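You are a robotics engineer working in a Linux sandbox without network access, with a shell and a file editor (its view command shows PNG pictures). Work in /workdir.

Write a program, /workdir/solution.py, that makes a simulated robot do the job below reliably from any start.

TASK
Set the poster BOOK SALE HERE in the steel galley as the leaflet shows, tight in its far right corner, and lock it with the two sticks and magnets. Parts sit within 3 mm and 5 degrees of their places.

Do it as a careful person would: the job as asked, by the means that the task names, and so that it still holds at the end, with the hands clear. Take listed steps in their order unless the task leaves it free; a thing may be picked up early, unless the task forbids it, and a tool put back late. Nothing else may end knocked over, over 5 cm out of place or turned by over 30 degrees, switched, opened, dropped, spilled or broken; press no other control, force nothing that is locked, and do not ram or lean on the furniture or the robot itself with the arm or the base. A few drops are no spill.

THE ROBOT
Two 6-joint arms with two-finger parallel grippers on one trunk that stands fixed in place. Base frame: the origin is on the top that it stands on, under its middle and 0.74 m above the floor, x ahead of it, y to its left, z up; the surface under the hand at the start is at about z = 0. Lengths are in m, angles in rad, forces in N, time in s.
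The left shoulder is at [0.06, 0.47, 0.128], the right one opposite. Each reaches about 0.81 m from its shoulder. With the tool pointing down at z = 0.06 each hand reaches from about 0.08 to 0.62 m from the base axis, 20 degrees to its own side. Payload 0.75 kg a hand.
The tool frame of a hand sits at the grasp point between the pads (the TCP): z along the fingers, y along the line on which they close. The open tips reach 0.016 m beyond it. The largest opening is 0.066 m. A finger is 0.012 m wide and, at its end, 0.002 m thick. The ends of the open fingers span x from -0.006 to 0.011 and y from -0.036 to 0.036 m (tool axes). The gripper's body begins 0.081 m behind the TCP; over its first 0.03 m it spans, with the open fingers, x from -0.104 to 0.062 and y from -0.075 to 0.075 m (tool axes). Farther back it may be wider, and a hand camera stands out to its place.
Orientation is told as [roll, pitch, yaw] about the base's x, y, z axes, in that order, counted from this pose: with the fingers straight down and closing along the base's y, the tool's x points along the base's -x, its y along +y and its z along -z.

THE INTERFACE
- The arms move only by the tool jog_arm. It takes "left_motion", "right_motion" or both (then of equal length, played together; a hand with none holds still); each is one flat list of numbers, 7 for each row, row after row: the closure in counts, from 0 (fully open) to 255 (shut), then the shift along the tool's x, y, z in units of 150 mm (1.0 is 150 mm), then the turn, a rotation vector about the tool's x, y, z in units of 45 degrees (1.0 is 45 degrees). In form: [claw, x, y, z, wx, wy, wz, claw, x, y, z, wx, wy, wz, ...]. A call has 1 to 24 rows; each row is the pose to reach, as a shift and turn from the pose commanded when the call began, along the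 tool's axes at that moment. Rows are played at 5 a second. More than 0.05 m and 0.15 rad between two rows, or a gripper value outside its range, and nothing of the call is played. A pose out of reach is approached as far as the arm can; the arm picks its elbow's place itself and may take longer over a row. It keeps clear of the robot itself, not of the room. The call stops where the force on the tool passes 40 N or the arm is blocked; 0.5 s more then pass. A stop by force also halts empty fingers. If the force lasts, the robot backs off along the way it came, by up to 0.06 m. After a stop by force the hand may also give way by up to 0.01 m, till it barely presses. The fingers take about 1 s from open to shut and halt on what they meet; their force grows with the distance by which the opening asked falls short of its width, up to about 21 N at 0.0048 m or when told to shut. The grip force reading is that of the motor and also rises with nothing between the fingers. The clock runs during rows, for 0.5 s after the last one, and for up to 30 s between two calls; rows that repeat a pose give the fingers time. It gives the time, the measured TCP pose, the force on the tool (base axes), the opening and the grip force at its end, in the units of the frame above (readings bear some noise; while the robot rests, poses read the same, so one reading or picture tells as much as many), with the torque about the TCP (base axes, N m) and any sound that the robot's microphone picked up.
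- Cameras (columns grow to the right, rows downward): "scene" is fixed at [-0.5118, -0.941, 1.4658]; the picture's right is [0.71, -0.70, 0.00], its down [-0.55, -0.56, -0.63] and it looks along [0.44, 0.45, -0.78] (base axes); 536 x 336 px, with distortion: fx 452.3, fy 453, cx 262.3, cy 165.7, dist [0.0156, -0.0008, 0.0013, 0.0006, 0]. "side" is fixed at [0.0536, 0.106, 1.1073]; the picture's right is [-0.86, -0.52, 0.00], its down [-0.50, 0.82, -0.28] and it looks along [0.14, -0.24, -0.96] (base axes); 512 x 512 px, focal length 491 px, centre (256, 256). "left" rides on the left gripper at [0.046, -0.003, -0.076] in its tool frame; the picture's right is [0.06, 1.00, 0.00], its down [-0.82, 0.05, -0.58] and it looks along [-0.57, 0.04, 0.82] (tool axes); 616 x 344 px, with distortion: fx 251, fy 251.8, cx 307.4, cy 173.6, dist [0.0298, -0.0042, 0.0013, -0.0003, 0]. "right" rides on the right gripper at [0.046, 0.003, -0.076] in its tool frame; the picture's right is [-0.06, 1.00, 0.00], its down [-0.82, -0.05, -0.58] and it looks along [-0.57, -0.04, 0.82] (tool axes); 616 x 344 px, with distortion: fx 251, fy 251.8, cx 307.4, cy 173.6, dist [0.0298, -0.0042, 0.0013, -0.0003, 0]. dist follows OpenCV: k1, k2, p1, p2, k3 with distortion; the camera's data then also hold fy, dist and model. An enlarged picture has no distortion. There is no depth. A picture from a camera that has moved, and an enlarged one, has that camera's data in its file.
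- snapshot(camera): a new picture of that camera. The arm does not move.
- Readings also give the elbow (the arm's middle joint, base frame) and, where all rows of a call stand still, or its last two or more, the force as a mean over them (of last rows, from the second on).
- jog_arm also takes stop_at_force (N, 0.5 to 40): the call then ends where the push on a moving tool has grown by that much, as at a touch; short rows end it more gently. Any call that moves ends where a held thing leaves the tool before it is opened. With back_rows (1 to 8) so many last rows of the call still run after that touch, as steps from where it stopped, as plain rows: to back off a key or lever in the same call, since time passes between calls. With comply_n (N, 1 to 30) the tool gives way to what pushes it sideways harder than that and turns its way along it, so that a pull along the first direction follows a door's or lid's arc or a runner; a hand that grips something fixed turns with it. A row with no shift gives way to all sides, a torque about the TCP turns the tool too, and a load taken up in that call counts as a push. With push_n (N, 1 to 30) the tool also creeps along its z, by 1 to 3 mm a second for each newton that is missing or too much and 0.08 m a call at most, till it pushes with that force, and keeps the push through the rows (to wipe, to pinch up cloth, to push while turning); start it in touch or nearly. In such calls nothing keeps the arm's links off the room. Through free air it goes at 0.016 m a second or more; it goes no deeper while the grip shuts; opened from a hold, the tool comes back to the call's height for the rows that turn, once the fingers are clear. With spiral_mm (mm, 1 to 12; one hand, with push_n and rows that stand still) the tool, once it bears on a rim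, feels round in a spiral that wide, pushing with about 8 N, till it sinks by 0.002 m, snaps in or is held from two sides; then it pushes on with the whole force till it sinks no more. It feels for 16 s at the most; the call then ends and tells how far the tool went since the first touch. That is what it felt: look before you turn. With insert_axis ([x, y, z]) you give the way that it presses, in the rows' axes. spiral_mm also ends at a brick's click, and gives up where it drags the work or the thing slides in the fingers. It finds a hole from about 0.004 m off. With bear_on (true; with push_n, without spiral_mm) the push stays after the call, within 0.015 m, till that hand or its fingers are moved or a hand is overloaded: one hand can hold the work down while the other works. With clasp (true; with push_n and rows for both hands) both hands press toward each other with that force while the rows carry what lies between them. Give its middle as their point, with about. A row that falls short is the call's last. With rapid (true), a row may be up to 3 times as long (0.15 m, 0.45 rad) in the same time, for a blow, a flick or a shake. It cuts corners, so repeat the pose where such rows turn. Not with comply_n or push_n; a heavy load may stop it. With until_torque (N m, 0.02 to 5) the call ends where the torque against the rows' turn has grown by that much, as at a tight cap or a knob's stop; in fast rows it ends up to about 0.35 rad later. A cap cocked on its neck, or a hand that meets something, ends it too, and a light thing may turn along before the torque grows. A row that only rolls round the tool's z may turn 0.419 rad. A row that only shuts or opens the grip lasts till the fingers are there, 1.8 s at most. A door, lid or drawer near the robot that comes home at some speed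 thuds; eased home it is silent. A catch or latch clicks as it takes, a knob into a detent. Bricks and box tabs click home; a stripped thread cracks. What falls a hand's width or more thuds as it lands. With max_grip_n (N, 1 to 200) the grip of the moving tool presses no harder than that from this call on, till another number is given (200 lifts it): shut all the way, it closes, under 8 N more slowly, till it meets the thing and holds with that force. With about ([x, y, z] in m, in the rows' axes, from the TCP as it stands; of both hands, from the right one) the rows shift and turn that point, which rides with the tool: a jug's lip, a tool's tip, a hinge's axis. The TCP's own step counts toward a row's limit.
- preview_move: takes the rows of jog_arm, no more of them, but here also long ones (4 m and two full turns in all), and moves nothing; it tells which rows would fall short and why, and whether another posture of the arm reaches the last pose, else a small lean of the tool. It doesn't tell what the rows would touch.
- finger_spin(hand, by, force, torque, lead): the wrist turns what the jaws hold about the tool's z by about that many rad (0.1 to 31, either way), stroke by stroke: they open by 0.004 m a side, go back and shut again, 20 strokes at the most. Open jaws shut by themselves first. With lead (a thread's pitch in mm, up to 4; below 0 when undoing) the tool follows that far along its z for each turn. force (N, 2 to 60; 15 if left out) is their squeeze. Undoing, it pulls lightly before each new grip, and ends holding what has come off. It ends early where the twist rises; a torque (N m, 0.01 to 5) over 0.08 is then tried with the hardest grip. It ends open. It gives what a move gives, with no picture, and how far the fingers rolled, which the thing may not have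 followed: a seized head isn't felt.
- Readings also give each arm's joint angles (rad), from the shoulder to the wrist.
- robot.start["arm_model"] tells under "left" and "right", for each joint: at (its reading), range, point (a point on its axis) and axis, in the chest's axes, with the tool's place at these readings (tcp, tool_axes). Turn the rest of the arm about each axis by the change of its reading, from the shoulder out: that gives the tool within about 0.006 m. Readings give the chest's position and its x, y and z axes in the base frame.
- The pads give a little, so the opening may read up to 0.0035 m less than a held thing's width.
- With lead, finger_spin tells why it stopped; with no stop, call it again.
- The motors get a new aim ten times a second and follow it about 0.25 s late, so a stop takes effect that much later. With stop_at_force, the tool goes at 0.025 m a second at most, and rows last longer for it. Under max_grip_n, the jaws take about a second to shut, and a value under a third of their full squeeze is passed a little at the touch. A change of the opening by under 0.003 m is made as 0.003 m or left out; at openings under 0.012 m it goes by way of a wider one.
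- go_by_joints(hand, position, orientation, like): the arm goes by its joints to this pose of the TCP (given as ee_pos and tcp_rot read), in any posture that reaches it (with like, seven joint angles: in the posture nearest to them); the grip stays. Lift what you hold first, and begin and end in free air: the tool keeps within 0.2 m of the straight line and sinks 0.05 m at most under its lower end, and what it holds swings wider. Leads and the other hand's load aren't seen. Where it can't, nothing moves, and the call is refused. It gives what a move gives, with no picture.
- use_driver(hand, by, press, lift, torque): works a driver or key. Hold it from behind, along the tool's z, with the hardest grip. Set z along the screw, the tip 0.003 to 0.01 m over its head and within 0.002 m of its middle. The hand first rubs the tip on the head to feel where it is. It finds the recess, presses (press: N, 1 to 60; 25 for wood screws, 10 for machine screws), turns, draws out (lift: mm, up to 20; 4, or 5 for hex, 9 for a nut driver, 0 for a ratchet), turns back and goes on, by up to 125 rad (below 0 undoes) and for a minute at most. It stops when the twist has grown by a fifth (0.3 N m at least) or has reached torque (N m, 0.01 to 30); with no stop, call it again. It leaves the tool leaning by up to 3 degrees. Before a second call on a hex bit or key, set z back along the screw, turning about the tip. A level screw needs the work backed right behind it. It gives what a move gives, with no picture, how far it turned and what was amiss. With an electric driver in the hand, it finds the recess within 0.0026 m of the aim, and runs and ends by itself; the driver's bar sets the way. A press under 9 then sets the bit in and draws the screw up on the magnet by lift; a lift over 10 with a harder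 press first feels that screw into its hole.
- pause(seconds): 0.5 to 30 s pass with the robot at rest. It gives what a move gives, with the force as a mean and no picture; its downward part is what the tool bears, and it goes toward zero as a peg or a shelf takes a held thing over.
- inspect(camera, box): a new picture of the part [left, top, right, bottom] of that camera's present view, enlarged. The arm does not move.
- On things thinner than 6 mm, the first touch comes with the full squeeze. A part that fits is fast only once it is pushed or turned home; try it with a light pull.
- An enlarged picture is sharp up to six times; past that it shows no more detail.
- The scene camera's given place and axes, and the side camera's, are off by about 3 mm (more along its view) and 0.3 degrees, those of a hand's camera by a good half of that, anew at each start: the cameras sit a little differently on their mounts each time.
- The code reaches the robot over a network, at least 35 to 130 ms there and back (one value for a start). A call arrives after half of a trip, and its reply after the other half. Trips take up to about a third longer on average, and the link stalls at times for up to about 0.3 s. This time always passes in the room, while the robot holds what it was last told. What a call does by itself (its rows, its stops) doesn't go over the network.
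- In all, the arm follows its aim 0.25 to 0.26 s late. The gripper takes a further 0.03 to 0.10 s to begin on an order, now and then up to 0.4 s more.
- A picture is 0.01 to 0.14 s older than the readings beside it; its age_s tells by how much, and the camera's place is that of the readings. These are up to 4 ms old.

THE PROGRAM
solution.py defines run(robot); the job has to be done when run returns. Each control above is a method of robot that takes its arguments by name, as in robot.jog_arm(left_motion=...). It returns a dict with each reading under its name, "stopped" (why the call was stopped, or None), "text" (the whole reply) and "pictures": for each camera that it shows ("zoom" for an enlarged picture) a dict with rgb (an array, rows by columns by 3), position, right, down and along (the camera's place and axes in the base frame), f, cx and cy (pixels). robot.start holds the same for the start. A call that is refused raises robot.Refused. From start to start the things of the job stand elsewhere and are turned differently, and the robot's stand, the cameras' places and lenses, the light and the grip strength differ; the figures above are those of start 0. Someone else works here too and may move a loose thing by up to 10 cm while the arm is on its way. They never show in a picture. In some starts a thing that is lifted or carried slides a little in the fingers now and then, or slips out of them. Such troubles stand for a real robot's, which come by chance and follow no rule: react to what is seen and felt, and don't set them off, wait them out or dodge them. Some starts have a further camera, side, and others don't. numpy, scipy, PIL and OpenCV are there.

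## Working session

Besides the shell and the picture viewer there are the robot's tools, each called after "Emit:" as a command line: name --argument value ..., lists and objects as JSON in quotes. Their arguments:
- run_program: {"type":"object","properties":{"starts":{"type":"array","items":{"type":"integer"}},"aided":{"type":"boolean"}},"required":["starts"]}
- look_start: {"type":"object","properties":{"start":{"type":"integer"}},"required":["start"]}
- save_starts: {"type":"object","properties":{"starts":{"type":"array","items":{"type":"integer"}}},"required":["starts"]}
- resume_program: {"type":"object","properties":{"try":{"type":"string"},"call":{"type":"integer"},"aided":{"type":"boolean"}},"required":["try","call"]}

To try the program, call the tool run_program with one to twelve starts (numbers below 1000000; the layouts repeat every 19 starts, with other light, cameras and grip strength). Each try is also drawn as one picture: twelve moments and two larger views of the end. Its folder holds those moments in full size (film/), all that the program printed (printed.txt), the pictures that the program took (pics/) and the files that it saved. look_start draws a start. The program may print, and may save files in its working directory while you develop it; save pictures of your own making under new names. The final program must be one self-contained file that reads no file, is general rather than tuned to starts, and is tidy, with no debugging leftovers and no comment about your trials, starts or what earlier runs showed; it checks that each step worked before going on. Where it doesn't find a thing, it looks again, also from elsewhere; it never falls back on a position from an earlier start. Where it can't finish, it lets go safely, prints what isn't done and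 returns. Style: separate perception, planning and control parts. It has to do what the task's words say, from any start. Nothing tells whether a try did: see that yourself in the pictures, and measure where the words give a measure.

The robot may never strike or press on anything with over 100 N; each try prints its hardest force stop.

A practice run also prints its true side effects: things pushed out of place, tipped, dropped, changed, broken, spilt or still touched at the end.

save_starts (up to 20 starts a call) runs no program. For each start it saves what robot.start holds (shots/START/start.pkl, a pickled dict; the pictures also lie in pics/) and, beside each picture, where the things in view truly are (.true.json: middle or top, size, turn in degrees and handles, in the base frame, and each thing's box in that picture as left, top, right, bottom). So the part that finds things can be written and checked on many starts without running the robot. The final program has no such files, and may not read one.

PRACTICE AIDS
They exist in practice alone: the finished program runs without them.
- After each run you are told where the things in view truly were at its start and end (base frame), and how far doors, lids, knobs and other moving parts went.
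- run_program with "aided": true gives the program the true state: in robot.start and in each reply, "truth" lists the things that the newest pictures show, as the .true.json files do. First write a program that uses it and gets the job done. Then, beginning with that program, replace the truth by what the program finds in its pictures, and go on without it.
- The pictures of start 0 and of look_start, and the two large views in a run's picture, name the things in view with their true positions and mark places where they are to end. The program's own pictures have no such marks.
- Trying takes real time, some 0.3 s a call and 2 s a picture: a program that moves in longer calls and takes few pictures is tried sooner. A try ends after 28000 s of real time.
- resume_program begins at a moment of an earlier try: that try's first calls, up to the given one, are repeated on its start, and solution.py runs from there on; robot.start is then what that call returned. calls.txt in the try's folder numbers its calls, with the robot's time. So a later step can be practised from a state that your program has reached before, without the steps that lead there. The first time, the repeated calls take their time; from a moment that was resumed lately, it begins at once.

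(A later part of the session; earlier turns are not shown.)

Emit:
run_program --starts '[126,132,133,134,135,136,137,138,139,140,141,142]'

```text
start 126: the program ran to its end; ended at 1237 s after 641 calls; force stops 0; side effects: none; picture: runs/027_start126/film.png
truly, at the start (base frame, m): letter b block middle [0.226, -0.365, 0.018], turned 53.0 degrees; letter o block middle [0.262, 0.291, 0.021], turned -106.0 degrees; letter o block middle [0.289, -0.283, 0.021], turned -31.0 degrees; letter k block middle [0.165, 0.318, 0.012], turned 177.0 degrees; thin spacing strip middle [0.5, 0.286, 0.017], turned -108.0 degrees; letter s block middle [0.173, -0.089, 0.012], turned 102.0 degrees; letter a block middle [0.518, 0.131, 0.018], turned 157.0 degrees; letter l block middle [0.399, 0.472, 0.021], turned -116.0 degrees; letter e block middle [0.181, 0.212, 0.012], turned 62.0 degrees; thin spacing strip middle [0.45, 0.265, 0.017], turned -90.0 degrees; letter h block middle [0.4, 0.411, 0.021], turned 131.0 degrees; letter e block middle [0.166, 0.015, 0.012], turned 83.0 degrees; letter r block middle [0.234, -0.122, 0.021], turned 2.0 degrees; letter e block middle [0.371, -0.26, 0.021], turned -26.0 degrees; long side stick middle [0.405, -0.145, 0.017], turned -90.0 degrees; short foot stick middle [0.466, -0.26, 0.017], turned -64.0 degrees
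truly, at the end (base frame, m): letter b block middle [0.419, -0.016, 0.025], turned -90.0 degrees; letter o block middle [0.419, 0.014, 0.025], turned -90.0 degrees; letter o block middle [0.419, 0.044, 0.025], turned -90.0 degrees; letter k block middle [0.418, 0.074, 0.025], turned -90.0 degrees; thin spacing strip middle [0.344, 0.029, 0.021], turned 90.0 degrees; letter s block middle [0.369, -0.016, 0.025], turned -90.0 degrees; letter a block middle [0.369, 0.014, 0.025], turned -90.0 degrees; letter l block middle [0.369, 0.044, 0.025], turned -90.0 degrees; letter e block middle [0.319, 0.073, 0.025], turned -90.0 degrees; thin spacing strip middle [0.394, 0.029, 0.021], turned 90.0 degrees; letter h block middle [0.319, -0.017, 0.025], turned -90.0 degrees; letter e block middle [0.369, 0.074, 0.025], turned -90.0 degrees; letter r block middle [0.319, 0.043, 0.025], turned -90.0 degrees; letter e block middle [0.319, 0.013, 0.025], turned -90.0 degrees; long side stick middle [0.369, 0.099, 0.021], turned -180.0 degrees; short foot stick middle [0.288, 0.028, 0.021], turned -90.0 degrees
The poster is set and locked.
wall 2467 cpu 100 calls 641 pics 152 MB 159

start 132: the program ran to its end; ended at 1035 s after 560 calls; force stops 0; side effects: none; picture: runs/027_start132/film.png
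truly, at the start (base frame, m): letter b block middle [0.168, -0.315, 0.012], turned -111.0 degrees; letter o block middle [0.277, 0.348, 0.021], turned -8.0 degrees; letter o block middle [0.358, -0.267, 0.021], turned 107.0 degrees; letter k block middle [0.056, 0.092, 0.012], turned 118.0 degrees; thin spacing strip middle [0.405, 0.165, 0.017], turned -90.0 degrees; letter s block middle [0.192, -0.235, 0.012], turned -6.0 degrees; letter a block middle [0.488, 0.001, 0.021], turned 139.0 degrees; letter l block middle [0.495, 0.293, 0.021], turned -162.0 degrees; letter e block middle [0.182, 0.02, 0.012], turned 146.0 degrees; thin spacing strip middle [0.499, 0.155, 0.017], turned 62.0 degrees; letter h block middle [0.333, 0.121, 0.021], turned -86.0 degrees; letter e block middle [0.132, -0.08, 0.012], turned 50.0 degrees; letter r block middle [0.255, -0.191, 0.021], turned -88.0 degrees; letter e block middle [0.395, -0.365, 0.021], turned 37.0 degrees; long side stick middle [0.405, -0.245, 0.017], turned -90.0 degrees; short foot stick middle [0.48, -0.339, 0.017], turned -69.0 degrees
truly, at the end (base frame, m): letter b block middle [0.419, -0.116, 0.025], turned -90.0 degrees; letter o block middle [0.419, -0.056, 0.025], turned 90.0 degrees; letter o block middle [0.419, -0.086, 0.025], turned -90.0 degrees; letter k block middle [0.419, -0.026, 0.025], turned -90.0 degrees; thin spacing strip middle [0.394, -0.071, 0.021], turned -90.0 degrees; letter s block middle [0.369, -0.116, 0.025], turned -90.0 degrees; letter a block middle [0.369, -0.086, 0.025], turned -90.0 degrees; letter l block middle [0.369, -0.056, 0.025], turned -90.0 degrees; letter e block middle [0.319, -0.086, 0.025], turned -90.0 degrees; thin spacing strip middle [0.344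, -0.071, 0.021], turned 90.0 degrees; letter h block middle [0.319, -0.116, 0.025], turned -90.0 degrees; letter e block middle [0.369, -0.026, 0.025], turned -90.0 degrees; letter r block middle [0.319, -0.056, 0.025], turned -90.0 degrees; letter e block middle [0.319, -0.026, 0.025], turned -90.0 degrees; long side stick middle [0.37, -0.001, 0.021], turned 0.0 degrees; short foot stick middle [0.288, -0.072, 0.021], turned -90.0 degrees
The poster is set and locked.
wall 2110 cpu 99 calls 560 pics 134 MB 159

start 133: the program ran to its end; ended at 1227 s after 664 calls; force stops 0; side effects: none; picture: runs/027_start133/film.png
truly, at the start (base frame, m): letter b block middle [0.214, -0.514, 0.018], turned -48.0 degrees; letter o block middle [0.165, 0.277, 0.012], turned -160.0 degrees; letter o block middle [0.486, -0.431, 0.021], turned 97.0 degrees; letter k block middle [0.255, 0.134, 0.021], turned -93.0 degrees; thin spacing strip middle [0.492, 0.001, 0.017], turned -72.0 degrees; letter s block middle [0.17, -0.23, 0.012], turned 46.0 degrees; letter a block middle [0.397, 0.342, 0.019], turned -168.0 degrees; letter l block middle [0.316, 0.163, 0.021], turned -116.0 degrees; letter e block middle [0.176, 0.031, 0.012], turned -133.0 degrees; thin spacing strip middle [0.449, 0.177, 0.017], turned -172.0 degrees; letter h block middle [0.496, 0.228, 0.021], turned 149.0 degrees; letter e block middle [0.229, -0.432, 0.021], turned -124.0 degrees; letter r block middle [0.236, -0.23, 0.021], turned 49.0 degrees; letter e block middle [0.379, -0.514, 0.018], turned 84.0 degrees; long side stick middle [0.405, -0.295, 0.017], turned -90.0 degrees; short foot stick middle [0.492, -0.257, 0.017], turned -89.0 degrees
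truly, at the end (base frame, m): letter b block middle [0.419, -0.166, 0.025], turned -90.0 degrees; letter o block middle [0.419, -0.106, 0.025], turned 90.0 degrees; letter o block middle [0.419, -0.136, 0.025], turned -90.0 degrees; letter k block middle [0.419, -0.076, 0.025], turned -90.0 degrees; thin spacing strip middle [0.344, -0.121, 0.021], turned -90.0 degrees; letter s block middle [0.369, -0.166, 0.025], turned -90.0 degrees; letter a block middle [0.369, -0.136, 0.025], turned -90.0 degrees; letter l block middle [0.369, -0.106, 0.025], turned -90.0 degrees; letter e block middle [0.319, -0.076, 0.025], turned -90.0 degrees; thin spacing strip middle [0.394, -0.121, 0.021], turned -90.0 degrees; letter h block middle [0.319, -0.166, 0.025], turned -90.0 degrees; letter e block middle [0.369, -0.076, 0.025], turned -90.0 degrees; letter r block middle [0.319, -0.106, 0.025], turned -90.0 degrees; letter e block middle [0.319, -0.136, 0.025], turned -90.0 degrees; long side stick middle [0.37, -0.051, 0.021], turned 0.0 degrees; short foot stick middle [0.288, -0.122, 0.021], turned -90.0 degrees
The poster is set and locked.
wall 2553 cpu 98 calls 664 pics 149 MB 160

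start 134: the program ran to its end; ended at 1264 s after 649 calls; force stops 0; side effects: none; picture: runs/027_start134/film.png
truly, at the start (base frame, m): letter b block middle [0.137, -0.113, 0.012], turned 33.0 degrees; letter o block middle [0.166, 0.276, 0.012], turned 139.0 degrees; letter o block middle [0.339, -0.396, 0.021], turned -25.0 degrees; letter k block middle [0.199, 0.375, 0.018], turned 41.0 degrees; thin spacing strip middle [0.405, 0.165, 0.017], turned -90.0 degrees; letter s block middle [0.256, -0.238, 0.021], turned 22.0 degrees; letter a block middle [0.336, 0.212, 0.021], turned 45.0 degrees; letter l block middle [0.365, 0.36, 0.021], turned -50.0 degrees; letter e block middle [0.238, 0.135, 0.021], turned 75.0 degrees; thin spacing strip middle [0.5, 0.151, 0.017], turned -99.0 degrees; letter h block middle [0.357, 0.273, 0.021], turned 7.0 degrees; letter e block middle [0.186, -0.317, 0.016], turned -107.0 degrees; letter r block middle [0.271, -0.171, 0.021], turned 103.0 degrees; letter e block middle [0.427, -0.416, 0.021], turned 171.0 degrees; long side stick middle [0.405, -0.245, 0.017], turned -90.0 degrees; short foot stick middle [0.46, -0.245, 0.017], turned -90.0 degrees
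truly, at the end (base frame, m): letter b block middle [0.418, -0.117, 0.025], turned -90.0 degrees; letter o block middle [0.418, -0.057, 0.025], turned -90.0 degrees; letter o block middle [0.418, -0.087, 0.025], turned 90.0 degrees; letter k block middle [0.418, -0.027, 0.025], turned -90.0 degrees; thin spacing strip middle [0.393, -0.072, 0.021], turned -90.0 degrees; letter s block middle [0.368, -0.117, 0.025], turned -90.0 degrees; letter a block middle [0.368, -0.087, 0.025], turned -90.0 degrees; letter l block middle [0.368, -0.057, 0.025], turned -90.0 degrees; letter e block middle [0.318, -0.027, 0.025], turned -90.0 degrees; thin spacing strip middle [0.343, -0.072, 0.021], turned -90.0 degrees; letter h block middle [0.318, -0.117, 0.025], turned -90.0 degrees; letter e block middle [0.368, -0.027, 0.025], turned -90.0 degrees; letter r block middle [0.318, -0.057, 0.025], turned -90.0 degrees; letter e block middle [0.318, -0.087, 0.025], turned -90.0 degrees; long side stick middle [0.369, -0.002, 0.021], turned 0.0 degrees; short foot stick middle [0.287, -0.073, 0.021], turned -90.0 degrees
The poster is set and locked.
wall 2492 cpu 98 calls 649 pics 151 MB 159

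start 135: the program ran to its end; ended at 1206 s after 646 calls; force stops 0; side effects: none; picture: runs/027_start135/film.png
truly, at the start (base frame, m): letter b block middle [0.215, -0.276, 0.021], turned 24.0 degrees; letter o block middle [0.217, 0.417, 0.021], turned -180.0 degrees; letter o block middle [0.358, -0.211, 0.021], turned 77.0 degrees; letter k block middle [0.089, 0.213, 0.012], turned 133.0 degrees; thin spacing strip middle [0.383, 0.352, 0.017], turned -160.0 degrees; letter s block middle [0.275, -0.147, 0.021], turned 30.0 degrees; letter a block middle [0.508, 0.233, 0.021], turned 87.0 degrees; letter l block middle [0.514, 0.17, 0.02], turned 123.0 degrees; letter e block middle [0.254, 0.203, 0.021], turned -113.0 degrees; thin spacing strip middle [0.44, 0.433, 0.017], turned 176.0 degrees; letter h block middle [0.325, 0.478, 0.021], turned 91.0 degrees; letter e block middle [0.163, 0.076, 0.012], turned -144.0 degrees; letter r block middle [0.195, -0.101, 0.017], turned 127.0 degrees; letter e block middle [0.463, -0.349, 0.021], turned 154.0 degrees; long side stick middle [0.405, -0.145, 0.017], turned -90.0 degrees; short foot stick middle [0.46, -0.131, 0.017], turned -111.0 degrees
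truly, at the end (base frame, m): letter b block middle [0.419, -0.017, 0.025], turned -90.0 degrees; letter o block middle [0.419, 0.013, 0.025], turned -90.0 degrees; letter o block middle [0.419, 0.043, 0.025], turned 90.0 degrees; letter k block middle [0.419, 0.073, 0.025], turned -90.0 degrees; thin spacing strip middle [0.394, 0.028, 0.021], turned 90.0 degrees; letter s block middle [0.369, -0.017, 0.025], turned -90.0 degrees; letter a block middle [0.369, 0.013, 0.025], turned -90.0 degrees; letter l block middle [0.369, 0.043, 0.025], turned -90.0 degrees; letter e block middle [0.369, 0.073, 0.025], turned -90.0 degrees; thin spacing strip middle [0.344, 0.028, 0.021], turned 90.0 degrees; letter h block middle [0.319, -0.017, 0.025], turned -90.0 degrees; letter e block middle [0.319, 0.013, 0.025], turned -90.0 degrees; letter r block middle [0.319, 0.043, 0.025], turned -90.0 degrees; letter e block middle [0.319, 0.073, 0.025], turned -90.0 degrees; long side stick middle [0.37, 0.098, 0.021], turned 180.0 degrees; short foot stick middle [0.288, 0.027, 0.021], turned -90.0 degrees
The poster is set and locked.
wall 2429 cpu 94 calls 646 pics 150 MB 159

start 136: the program ran to its end; ended at 1221 s after 631 calls; force stops 0; side effects: none; picture: runs/027_start136/film.png
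truly, at the start (base frame, m): letter b block middle [0.218, -0.307, 0.021], turned 18.0 degrees; letter o block middle [0.217, 0.395, 0.017], turned 93.0 degrees; letter o block middle [0.312, -0.283, 0.021], turned 89.0 degrees; letter k block middle [0.146, -0.087, 0.012], turned 52.0 degrees; thin spacing strip middle [0.481, 0.02, 0.017], turned 79.0 degrees; letter s block middle [0.255, -0.254, 0.021], turned -90.0 degrees; letter a block middle [0.322, 0.347, 0.021], turned -167.0 degrees; letter l block middle [0.386, 0.342, 0.021], turned -170.0 degrees; letter e block middle [0.282, 0.113, 0.021], turned -21.0 degrees; thin spacing strip middle [0.505, 0.344, 0.017], turned -51.0 degrees; letter h block middle [0.5, 0.124, 0.021], turned 88.0 degrees; letter e block middle [0.127, -0.191, 0.012], turned 172.0 degrees; letter r block middle [0.218, -0.193, 0.021], turned 19.0 degrees; letter e block middle [0.346, -0.35, 0.021], turned -79.0 degrees; long side stick middle [0.385, -0.219, 0.017], turned -93.0 degrees; short foot stick middle [0.468, -0.334, 0.017], turned -101.0 degrees
truly, at the end (base frame, m): letter b block middle [0.419, -0.117, 0.025], turned -90.0 degrees; letter o block middle [0.418, -0.057, 0.025], turned -90.0 degrees; letter o block middle [0.419, -0.087, 0.025], turned -90.0 degrees; letter k block middle [0.418, -0.027, 0.025], turned -90.0 degrees; thin spacing strip middle [0.393, -0.072, 0.021], turned 90.0 degrees; letter s block middle [0.369, -0.117, 0.025], turned -90.0 degrees; letter a block middle [0.369, -0.087, 0.025], turned -90.0 degrees; letter l block middle [0.368, -0.057, 0.025], turned -90.0 degrees; letter e block middle [0.318, -0.027, 0.025], turned -90.0 degrees; thin spacing strip middle [0.343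, -0.072, 0.021], turned 90.0 degrees; letter h block middle [0.319, -0.117, 0.025], turned -90.0 degrees; letter e block middle [0.368, -0.027, 0.025], turned -90.0 degrees; letter r block middle [0.318, -0.057, 0.025], turned -90.0 degrees; letter e block middle [0.319, -0.087, 0.025], turned -90.0 degrees; long side stick middle [0.369, -0.002, 0.021], turned 0.0 degrees; short foot stick middle [0.287, -0.072, 0.021], turned -90.0 degrees
The poster is set and locked.
wall 2423 cpu 110 calls 631 pics 148 MB 159

start 137: the program ran to its end; ended at 1228 s after 650 calls; force stops 1, the hardest at 40 N; side effects: none; picture: runs/027_start137/film.png
truly, at the start (base frame, m): letter b block middle [0.26, -0.4, 0.021], turned 9.0 degrees; letter o block middle [0.171, 0.363, 0.012], turned -54.0 degrees; letter o block middle [0.333, -0.254, 0.021], turned -88.0 degrees; letter k block middle [0.248, 0.313, 0.021], turned 173.0 degrees; thin spacing strip middle [0.516, 0.235, 0.016], turned 131.0 degrees; letter s block middle [0.255, -0.254, 0.021], turned -90.0 degrees; letter a block middle [0.506, 0.104, 0.021], turned 120.0 degrees; letter l block middle [0.324, 0.302, 0.021], turned -153.0 degrees; letter e block middle [0.176, 0.006, 0.012], turned -16.0 degrees; thin spacing strip middle [0.468, 0.336, 0.017], turned -173.0 degrees; letter h block middle [0.317, 0.198, 0.021], turned 77.0 degrees; letter e block middle [0.166, -0.285, 0.012], turned -174.0 degrees; letter r block middle [0.213, -0.2, 0.021], turned -3.0 degrees; letter e block middle [0.308, -0.339, 0.021], turned -2.0 degrees; long side stick middle [0.405, -0.245, 0.017], turned -90.0 degrees; short foot stick middle [0.492, -0.276, 0.017], turned 89.0 degrees
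truly, at the end (base frame, m): letter b block middle [0.419, -0.116, 0.025], turned -90.0 degrees; letter o block middle [0.419, -0.056, 0.025], turned 90.0 degrees; letter o block middle [0.419, -0.086, 0.025], turned -90.0 degrees; letter k block middle [0.419, -0.026, 0.025], turned -90.0 degrees; thin spacing strip middle [0.394, -0.071, 0.021], turned 90.0 degrees; letter s block middle [0.369, -0.116, 0.025], turned -90.0 degrees; letter a block middle [0.369, -0.086, 0.025], turned -90.0 degrees; letter l block middle [0.369, -0.056, 0.025], turned -90.0 degrees; letter e block middle [0.369, -0.026, 0.025], turned -90.0 degrees; thin spacing strip middle [0.344, -0.071, 0.021], turned 90.0 degrees; letter h block middle [0.319, -0.116, 0.025], turned -90.0 degrees; letter e block middle [0.319, -0.086, 0.025], turned -90.0 degrees; letter r block middle [0.319, -0.056, 0.025], turned -90.0 degrees; letter e block middle [0.319, -0.026, 0.025], turned -90.0 degrees; long side stick middle [0.369, -0.001, 0.021], turned 0.0 degrees; short foot stick middle [0.288, -0.072, 0.021], turned 90.0 degrees
The poster is set and locked.
wall 2504 cpu 91 calls 650 pics 151 MB 158

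start 138: the program ran to its end; ended at 1212 s after 615 calls; force stops 0; side effects: none; picture: runs/027_start138/film.png
truly, at the start (base frame, m): letter b block middle [0.114, -0.089, 0.012], turned 161.0 degrees; letter o block middle [0.286, 0.481, 0.021], turned 119.0 degrees; letter o block middle [0.304, -0.285, 0.021], turned -20.0 degrees; letter k block middle [0.276, 0.401, 0.021], turned -111.0 degrees; thin spacing strip middle [0.499, 0.141, 0.017], turned 56.0 degrees; letter s block middle [0.242, -0.17, 0.021], turned -163.0 degrees; letter a block middle [0.291, 0.26, 0.021], turned -172.0 degrees; letter l block middle [0.372, 0.378, 0.021], turned 47.0 degrees; letter e block middle [0.174, 0.211, 0.012], turned 120.0 degrees; thin spacing strip middle [0.482, 0.3, 0.017], turned 34.0 degrees; letter h block middle [0.369, 0.454, 0.021], turned -133.0 degrees; letter e block middle [0.17, -0.279, 0.012], turned 2.0 degrees; letter r block middle [0.255, -0.091, 0.021], turned -88.0 degrees; letter e block middle [0.298, -0.365, 0.018], turned 158.0 degrees; long side stick middle [0.405, -0.145, 0.017], turned -90.0 degrees; short foot stick middle [0.477, -0.185, 0.017], turned -87.0 degrees
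truly, at the end (base frame, m): letter b block middle [0.419, -0.017, 0.025], turned -90.0 degrees; letter o block middle [0.419, 0.013, 0.025], turned -90.0 degrees; letter o block middle [0.419, 0.043, 0.025], turned -90.0 degrees; letter k block middle [0.419, 0.073, 0.025], turned -90.0 degrees; thin spacing strip middle [0.344, 0.028, 0.021], turned 90.0 degrees; letter s block middle [0.369, -0.017, 0.025], turned -90.0 degrees; letter a block middle [0.369, 0.013, 0.025], turned -90.0 degrees; letter l block middle [0.369, 0.043, 0.025], turned -90.0 degrees; letter e block middle [0.369, 0.073, 0.025], turned -90.0 degrees; thin spacing strip middle [0.394, 0.028, 0.021], turned -90.0 degrees; letter h block middle [0.319, -0.017, 0.025], turned -90.0 degrees; letter e block middle [0.319, 0.013, 0.025], turned -90.0 degrees; letter r block middle [0.319, 0.043, 0.025], turned -90.0 degrees; letter e block middle [0.319, 0.073, 0.025], turned -90.0 degrees; long side stick middle [0.37, 0.098, 0.021], turned -180.0 degrees; short foot stick middle [0.288, 0.028, 0.021], turned -90.0 degrees
The poster is set and locked.
wall 2391 cpu 100 calls 615 pics 146 MB 158

start 139: the program ran to its end; ended at 1226 s after 659 calls; force stops 0; side effects: none; picture: runs/027_start139/film.png
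truly, at the start (base frame, m): letter b block middle [0.279, -0.43, 0.021], turned -35.0 degrees; letter o block middle [0.212, 0.175, 0.021], turned 12.0 degrees; letter o block middle [0.344, -0.405, 0.021], turned -26.0 degrees; letter k block middle [0.174, 0.384, 0.012], turned -65.0 degrees; thin spacing strip middle [0.355, 0.171, 0.017], turned 25.0 degrees; letter s block middle [0.236, -0.245, 0.021], turned 115.0 degrees; letter a block middle [0.304, 0.38, 0.021], turned 8.0 degrees; letter l block middle [0.385, 0.282, 0.021], turned -58.0 degrees; letter e block middle [0.173, 0.06, 0.012], turned -125.0 degrees; thin spacing strip middle [0.5, 0.11, 0.017], turned -5.0 degrees; letter h block middle [0.506, 0.163, 0.021], turned 110.0 degrees; letter e block middle [0.212, -0.382, 0.021], turned -176.0 degrees; letter r block middle [0.172, -0.25, 0.012], turned -116.0 degrees; letter e block middle [0.326, -0.277, 0.021], turned 84.0 degrees; long side stick middle [0.405, -0.245, 0.017], turned -90.0 degrees; short foot stick middle [0.453, -0.268, 0.017], turned 96.0 degrees
truly, at the end (base frame, m): letter b block middle [0.419, -0.116, 0.025], turned -90.0 degrees; letter o block middle [0.419, -0.056, 0.025], turned -90.0 degrees; letter o block middle [0.419, -0.086, 0.025], turned -90.0 degrees; letter k block middle [0.419, -0.026, 0.025], turned -90.0 degrees; thin spacing strip middle [0.394, -0.071, 0.021], turned -90.0 degrees; letter s block middle [0.369, -0.116, 0.025], turned -90.0 degrees; letter a block middle [0.369, -0.086, 0.025], turned -90.0 degrees; letter l block middle [0.369, -0.056, 0.025], turned -90.0 degrees; letter e block middle [0.319, -0.026, 0.025], turned -90.0 degrees; thin spacing strip middle [0.344,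 -0.071, 0.021], turned -90.0 degrees; letter h block middle [0.319, -0.116, 0.025], turned -90.0 degrees; letter e block middle [0.319, -0.086, 0.025], turned -90.0 degrees; letter r block middle [0.319, -0.056, 0.025], turned -90.0 degrees; letter e block middle [0.369, -0.026, 0.025], turned -90.0 degrees; long side stick middle [0.37, -0.001, 0.021], turned 0.0 degrees; short foot stick middle [0.288, -0.072, 0.021], turned -90.0 degrees
The poster is set and locked.
wall 2546 cpu 99 calls 659 pics 146 MB 159

start 140: the program ran to its end; ended at 1180 s after 595 calls; force stops 0; side effects: none; picture: runs/027_start140/film.png
truly, at the start (base frame, m): letter b block middle [0.169, -0.361, 0.012], turned 51.0 degrees; letter o block middle [0.244, 0.443, 0.021], turned 12.0 degrees; letter o block middle [0.333, -0.154, 0.021], turned -88.0 degrees; letter k block middle [0.14, 0.083, 0.012], turned 165.0 degrees; thin spacing strip middle [0.49, 0.047, 0.017], turned -105.0 degrees; letter s block middle [0.248, -0.196, 0.021], turned 2.0 degrees; letter a block middle [0.4, 0.294, 0.021], turned -20.0 degrees; letter l block middle [0.379, 0.385, 0.021], turned -112.0 degrees; letter e block middle [0.193, 0.245, 0.017], turned 52.0 degrees; thin spacing strip middle [0.518, 0.283, 0.016], turned 129.0 degrees; letter h block middle [0.508, 0.383, 0.021], turned -77.0 degrees; letter e block middle [0.184, -0.247, 0.012], turned -26.0 degrees; letter r block middle [0.199, -0.099, 0.018], turned 149.0 degrees; letter e block middle [0.371, -0.304, 0.021], turned -122.0 degrees; long side stick middle [0.405, -0.145, 0.017], turned -90.0 degrees; short foot stick middle [0.46, -0.145, 0.017], turned -90.0 degrees
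truly, at the end (base frame, m): letter b block middle [0.419, -0.016, 0.025], turned -90.0 degrees; letter o block middle [0.419, 0.014, 0.025], turned 90.0 degrees; letter o block middle [0.419, 0.044, 0.025], turned 90.0 degrees; letter k block middle [0.419, 0.074, 0.025], turned -90.0 degrees; thin spacing strip middle [0.344, 0.029, 0.021], turned -90.0 degrees; letter s block middle [0.369, -0.016, 0.025], turned -90.0 degrees; letter a block middle [0.369, 0.014, 0.025], turned -90.0 degrees; letter l block middle [0.369, 0.044, 0.025], turned -90.0 degrees; letter e block middle [0.369, 0.074, 0.025], turned -90.0 degrees; thin spacing strip middle [0.394, 0.029, 0.021], turned 90.0 degrees; letter h block middle [0.319, -0.016, 0.025], turned -90.0 degrees; letter e block middle [0.319, 0.074, 0.025], turned -90.0 degrees; letter r block middle [0.319, 0.044, 0.025], turned -90.0 degrees; letter e block middle [0.319, 0.014, 0.025], turned -90.0 degrees; long side stick middle [0.369, 0.099, 0.021], turned 0.0 degrees; short foot stick middle [0.288, 0.028, 0.021], turned -90.0 degrees
The poster is set and locked.
wall 2366 cpu 89 calls 595 pics 144 MB 158

start 141: the program ran to its end; ended at 1182 s after 633 calls; force stops 0; side effects: none; picture: runs/027_start141/film.png
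truly, at the start (base frame, m): letter b block middle [0.169, -0.297, 0.012], turned 39.0 degrees; letter o block middle [0.222, 0.458, 0.021], turned -6.0 degrees; letter o block middle [0.333, -0.154, 0.021], turned -88.0 degrees; letter k block middle [0.286, 0.269, 0.021], turned 138.0 degrees; thin spacing strip middle [0.521, 0.213, 0.008], turned -89.0 degrees; letter s block middle [0.255, -0.154, 0.021], turned -90.0 degrees; letter a block middle [0.386, 0.404, 0.021], turned 71.0 degrees; letter l block middle [0.423, 0.225, 0.021], turned 151.0 degrees; letter e block middle [0.169, 0.128, 0.012], turned -143.0 degrees; thin spacing strip middle [0.379, 0.462, 0.017], turned -168.0 degrees; letter h block middle [0.493, 0.436, 0.021], turned 107.0 degrees; letter e block middle [0.228, -0.23, 0.021], turned -21.0 degrees; letter r block middle [0.172, -0.111, 0.012], turned 96.0 degrees; letter e block middle [0.333, -0.259, 0.021], turned 22.0 degrees; long side stick middle [0.405, -0.145, 0.017], turned -90.0 degrees; short foot stick middle [0.445, -0.121, 0.017], turned 86.0 degrees
truly, at the end (base frame, m): letter b block middle [0.419, -0.017, 0.025], turned -90.0 degrees; letter o block middle [0.419, 0.013, 0.025], turned 90.0 degrees; letter o block middle [0.419, 0.043, 0.025], turned 90.0 degrees; letter k block middle [0.419, 0.073, 0.025], turned -90.0 degrees; thin spacing strip middle [0.344, 0.028, 0.021], turned -90.0 degrees; letter s block middle [0.369, -0.017, 0.025], turned -90.0 degrees; letter a block middle [0.369, 0.013, 0.025], turned -90.0 degrees; letter l block middle [0.369, 0.043, 0.025], turned -90.0 degrees; letter e block middle [0.369, 0.073, 0.025], turned -90.0 degrees; thin spacing strip middle [0.394, 0.028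, 0.021], turned 90.0 degrees; letter h block middle [0.319, -0.017, 0.025], turned -90.0 degrees; letter e block middle [0.319, 0.073, 0.025], turned -90.0 degrees; letter r block middle [0.319, 0.043, 0.025], turned -90.0 degrees; letter e block middle [0.319, 0.013, 0.025], turned -90.0 degrees; long side stick middle [0.37, 0.098, 0.021], turned 0.0 degrees; short foot stick middle [0.288, 0.028, 0.021], turned 90.0 degrees
The poster is set and locked.
wall 2405 cpu 107 calls 633 pics 149 MB 160

start 142: the program ran to its end; ended at 1233 s after 678 calls; force stops 0; side effects: none; picture: runs/027_start142/film.png
truly, at the start (base frame, m): letter b block middle [0.201, -0.408, 0.018], turned 168.0 degrees; letter o block middle [0.106, 0.072, 0.012], turned -100.0 degrees; letter o block middle [0.332, -0.275, 0.021], turned -50.0 degrees; letter k block middle [0.177, 0.314, 0.012], turned -77.0 degrees; thin spacing strip middle [0.297, 0.224, 0.017], turned -88.0 degrees; letter s block middle [0.175, -0.182, 0.012], turned -56.0 degrees; letter a block middle [0.488, -0.043, 0.021], turned -150.0 degrees; letter l block middle [0.387, 0.366, 0.021], turned 161.0 degrees; letter e block middle [0.188, 0.147, 0.016], turned 77.0 degrees; thin spacing strip middle [0.518, 0.175, 0.016], turned -32.0 degrees; letter h block middle [0.352, 0.165, 0.021], turned 175.0 degrees; letter e block middle [0.169, -0.3, 0.012], turned 161.0 degrees; letter r block middle [0.237, -0.22, 0.021], turned 173.0 degrees; letter e block middle [0.376, -0.459, 0.02], turned -41.0 degrees; long side stick middle [0.392, -0.283, 0.017], turned -87.0 degrees; short foot stick middle [0.46, -0.245, 0.017], turned -90.0 degrees
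truly, at the end (base frame, m): letter b block middle [0.419, -0.116, 0.025], turned -90.0 degrees; letter o block middle [0.419, -0.056, 0.025], turned -90.0 degrees; letter o block middle [0.419, -0.086, 0.025], turned 90.0 degrees; letter k block middle [0.419, -0.026, 0.025], turned -90.0 degrees; thin spacing strip middle [0.394, -0.071, 0.021], turned 90.0 degrees; letter s block middle [0.369, -0.116, 0.025], turned -90.0 degrees; letter a block middle [0.369, -0.086, 0.025], turned -90.0 degrees; letter l block middle [0.369, -0.056, 0.025], turned -90.0 degrees; letter e block middle [0.319, -0.027, 0.025], turned -90.0 degrees; thin spacing strip middle [0.344, -0.071, 0.021], turned -90.0 degrees; letter h block middle [0.319, -0.117, 0.025], turned -90.0 degrees; letter e block middle [0.319, -0.087, 0.025], turned -90.0 degrees; letter r block middle [0.319, -0.057, 0.025], turned -90.0 degrees; letter e block middle [0.369, -0.026, 0.025], turned -90.0 degrees; long side stick middle [0.369, -0.001, 0.021], turned -180.0 degrees; short foot stick middle [0.288, -0.072, 0.021], turned -90.0 degrees
Setback: a move fell short
The poster is set and locked.
wall 2460 cpu 103 calls 678 pics 155 MB 158
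```

```bash
cd /workdir && ls && ls runs | tail -15 && for d in runs/027_*; do echo -n "$d "; grep " look " $d/log.txt | tail -1 | sed 's/.*|//'; done
```

```text
act.py
ba.py
base.py
build.py
c1.py
c2.py
dbg
dev1.py
dv.py
e1.py
e2.py
e3.py
e4.py
ed.py
ev.sh
fc.py
fm.py
kin.py
lg.sh
mag.txt
mg.py
mg2.py
mj.py
mk.py
old
pics
prog.py
runs
see.py
shots
solution.py
src
st.py
start0
t1.py
t10.py
t11.py
t12.py
t13.py
t14.py
t15.py
t16.py
t17.py
t2.py
t20.py
t21.py
t22.py
t23.py
t24.py
t25.py
t26.py
t27.py
t28.py
t29.py
t3.py
t30.py
t31.py
t32.py
t33.py
t34.py
t35.py
t36.py
t4.py
t5.py
t6.py
t7.py
t8.py
t9.py
tmp
tools.py
026_start129
026_start130
026_start131
027_start126
027_start132
027_start133
027_start134
027_start135
027_start136
027_start137
027_start138
027_start139
027_start140
027_start141
027_start142
runs/027_start126  side 0.1 -0.3 -0.2 s0.69; magn -0.0 -1.4 -0.1 s0.89; magn 1.1 0.1 0.1 s0.70;
runs/027_start132  side 0.1 0.2 0.1 s0.81; magn -0.4 -0.9 0.3 s0.91; magn 0.4 -0.2 -0.0 s0.79;
runs/027_start133  side 0.0 -0.4 -0.4 s0.75; magn 0.1 0.7 0.1 s0.81; magn 0.2 0.0 0.2 s0.86;
runs/027_start134  side 0.4 0.8 0.3 s0.71; magn -1.1 -0.1 0.2 s0.94; magn -1.6 0.4 0.1 s0.90;
runs/027_start135  side 0.2 -0.2 -0.2 s0.98; magn -0.1 -1.5 -0.3 s0.86; magn 1.3 0.2 -0.0 s0.72;
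runs/027_start136  side 0.3 -0.2 -0.1 s0.98; magn -0.4 -0.3 0.3 s0.91; magn -0.0 0.2 0.3 s0.91;
runs/027_start137  side 0.1 -0.4 -0.1 s0.94; magn -1.0 -1.7 0.2 s0.62; magn 1.5 0.2 0.1 s0.90;
runs/027_start138  side 0.4 -0.0 -0.1 s0.94; magn -0.4 0.5 -0.0 s0.93; magn -0.3 0.6 -0.3 s0.83;
runs/027_start139  side 0.2 0.1 0.0 s0.80; magn -0.5 1.1 0.4 s0.96; magn 0.8 -0.2 -0.1 s0.82;
runs/027_start140  side -0.0 0.1 -0.1 s0.96; magn -0.3 -1.2 -0.0 s0.74; magn -1.8 0.1 -0.1 s0.85;
runs/027_start141  side -0.0 -0.1 -0.1 s0.91; magn -1.4 -0.0 -2.4 s0.54; magn 0.6 -0.0 -0.0 s0.83;
runs/027_start142  side 0.2 -0.7 -0.0 s1.00; magn 0.0 -1.0 -0.1 s0.85; magn 0.8 0.1 0.2 s0.90;
```

```bash
cd /workdir && cat build.py && wc -l src/*.py && diff -r src old/src_ctx12b && echo same
```

```text
import glob,sys,os
src=''.join(open(f).read() for f in sorted(glob.glob('/workdir/src/[0-9]*.py')))
open('/workdir/prog.py','w').write(src)
if len(sys.argv)>1:
    if sys.argv[1]=='final': open('/workdir/solution.py','w').write(src)
    else: open('/workdir/solution.py','w').write(src+'\n\n'+''.join(open('/workdir/dbg/'+a+'.py').read() for a in sys.argv[1:]))
   183 src/1_geometry.py
    44 src/2_glyphs.py
   181 src/3_shapes.py
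   538 src/4_vision.py
   378 src/5_scene.py
   521 src/6_planning.py
   205 src/7_control.py
   436 src/8_job.py
  2486 total
same
```

```bash
cd /workdir && cat runs/027_start142/printed.txt; echo ----; cat runs/027_start137/printed.txt; echo ---; grep -n -i -B6 -A10 "setback\|short" runs/027_start142/log.txt | cut -c1-220 | head -80
```

```text
Setback: a move fell short
The poster is set and locked.
wall 2460 cpu 103 calls 678 pics 155 MB 158
----
The poster is set and locked.
wall 2504 cpu 91 calls 650 pics 151 MB 158
---
139-[190 p47 t275] plan letter 4 (K) of BOOK FETCH left cost 6.0 K(179 313 12 y-77 t0 s0.79 b0.0) w 30 gap 54 lean -21 cpu 1.2
140-[191 p47 t282]    follow r [-117.1 -413.7  122.5] to [ 260.3 -470.   188. ] miss [ 0.8 -0.9  0. ] rot 0.2  gap 65.9
141-[193 p47 t288]    follow l [ -92.4 -159.  -131. ] to [179.2 312.9  59. ] miss [-0.3  1.6 -1.3] rot 0.5  gap 65.9
142-[194 p48 t288]   look l fix [-0.3  1.7 -1.8] 0.2 cpu 0.4  | B 0.2 -0.4 0.2 s0.79; O -0.1 -0.0 0.2 s0.94; O 0.5 0.7 -0.1 s0.94;
143-[195 p48 t288] plan letter 4 (K) of BOOK FETCH left cost 4.3 K(180 312 12 y-77 t0 s0.97 b0.0) w 30 gap 54 lean -28 cpu 0.1
144-[196 p48 t291]    follow l [ -1.6  -4.6 -22.2] to [179.5 311.8  35. ] miss [0.6 1.1 0.4] rot 0.1  gap 54.0
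145:[197 p48 t292] RECOVER 'a move fell short'
146-[200 p48 t295]    grip 66 -> 65.9
147-[201 p49 t295]   look l fix [-0.2  1.1 -2. ] 0.2 cpu 0.5  NEW K(179 311 12 y-77 t1 s0.97 b0.0) | B 0.2 -0.4 0.2 s0.79; O -0.1 -0.0 0.2 s0.94; O 0.5 0.7 -0.1 s0.94;
148-[202 p49 t295] plan letter 4 (K) of BOOK RELAY left cost 5.8 K(179 311 12 y-77 t1 s0.97 b0.0) w 42 gap 66 lean -0 cpu 1.1
149-[203 p49 t300]    follow l [ 8.1 -3.5 -6.6] to [179.2 311.1  59.4] miss [-0.3  0.1  0.2] rot 0.2  gap 65.9
150-[204 p50 t300]   look l fix [-0.3 -0.3 -1.2] 0.1 cpu 0.2  | B 0.2 -0.4 0.2 s0.79; O -0.1 -0.0 0.2 s0.94; O 0.5 0.7 -0.1 s0.94;
151-[205 p50 t300] plan letter 4 (K) of BOOK RELAY left cost 5.9 K(180 311 12 y-77 t0 s0.89 b0.0) w 42 gap 66 lean -0 cpu 1.1
152-[206 p50 t304]    follow l [  0.6  -0.7 -23.5] to [179.7 311.3  35. ] miss [-0.3  1.2 -0.6] rot 0.4  gap 65.9
153-[207 p50 t305]    follow l [  0.2  -1.1 -23.3] to [179.7 311.3  11. ] miss [-0.1  0.5 -0.6] rot 0.4  gap 65.9
154-[208 p50 t307]    grip 0 -> 40.8
155-[209 p50 t308]    follow l [-0.  -0.3 48.5] to [179.7 311.3  59. ] miss [ 0.1  0.2 -0.6] rot 0.0  gap 40.8
--
691-[672 p153 t1218]    follow r [-57.5  10.2  -2.1] to [ 338.5 -118.1   85. ] miss [ 0.9 -0.9  0.8] rot 0.2  gap 65.9
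692-[673 p154 t1218]   look r fix [-0.   0.7 -1.3] 0.3 cpu 0.6  | side 0.2 -0.7 -0.0 s1.00; magn -0.4 -1.0 0.5 s0.89; magn 0.8 0.1 0.2 s0.90;
693-[673 p154 t1218] plan the foot stick LOOK right cost 2.4
694-[675 p154 t1225]    follow r [-89.1  45.4  -1.6] to [267.7 -73.9  85. ] miss [0.2 0.1 0. ] rot 0.2  gap 65.9
695-[676 p155 t1225]   look r fix [-1.   0.3  0.2] 0.3 cpu 0.3  | side 0.2 -0.7 -0.0 s1.00; magn 0.0 -1.0 -0.1 s0.85; magn 0.8 0.1 0.2 s0.90;
696-[676 p155 t1225] plan None None
697:[676 p155 t1225] RECOVER 'a move fell short'
698-[678 p155 t1233]    follow r [   2.1 -396.3  104.6] to [ 260.3 -470.   188. ] miss [-0.3 -0.1  1.1] rot 0.0  gap 65.9
```

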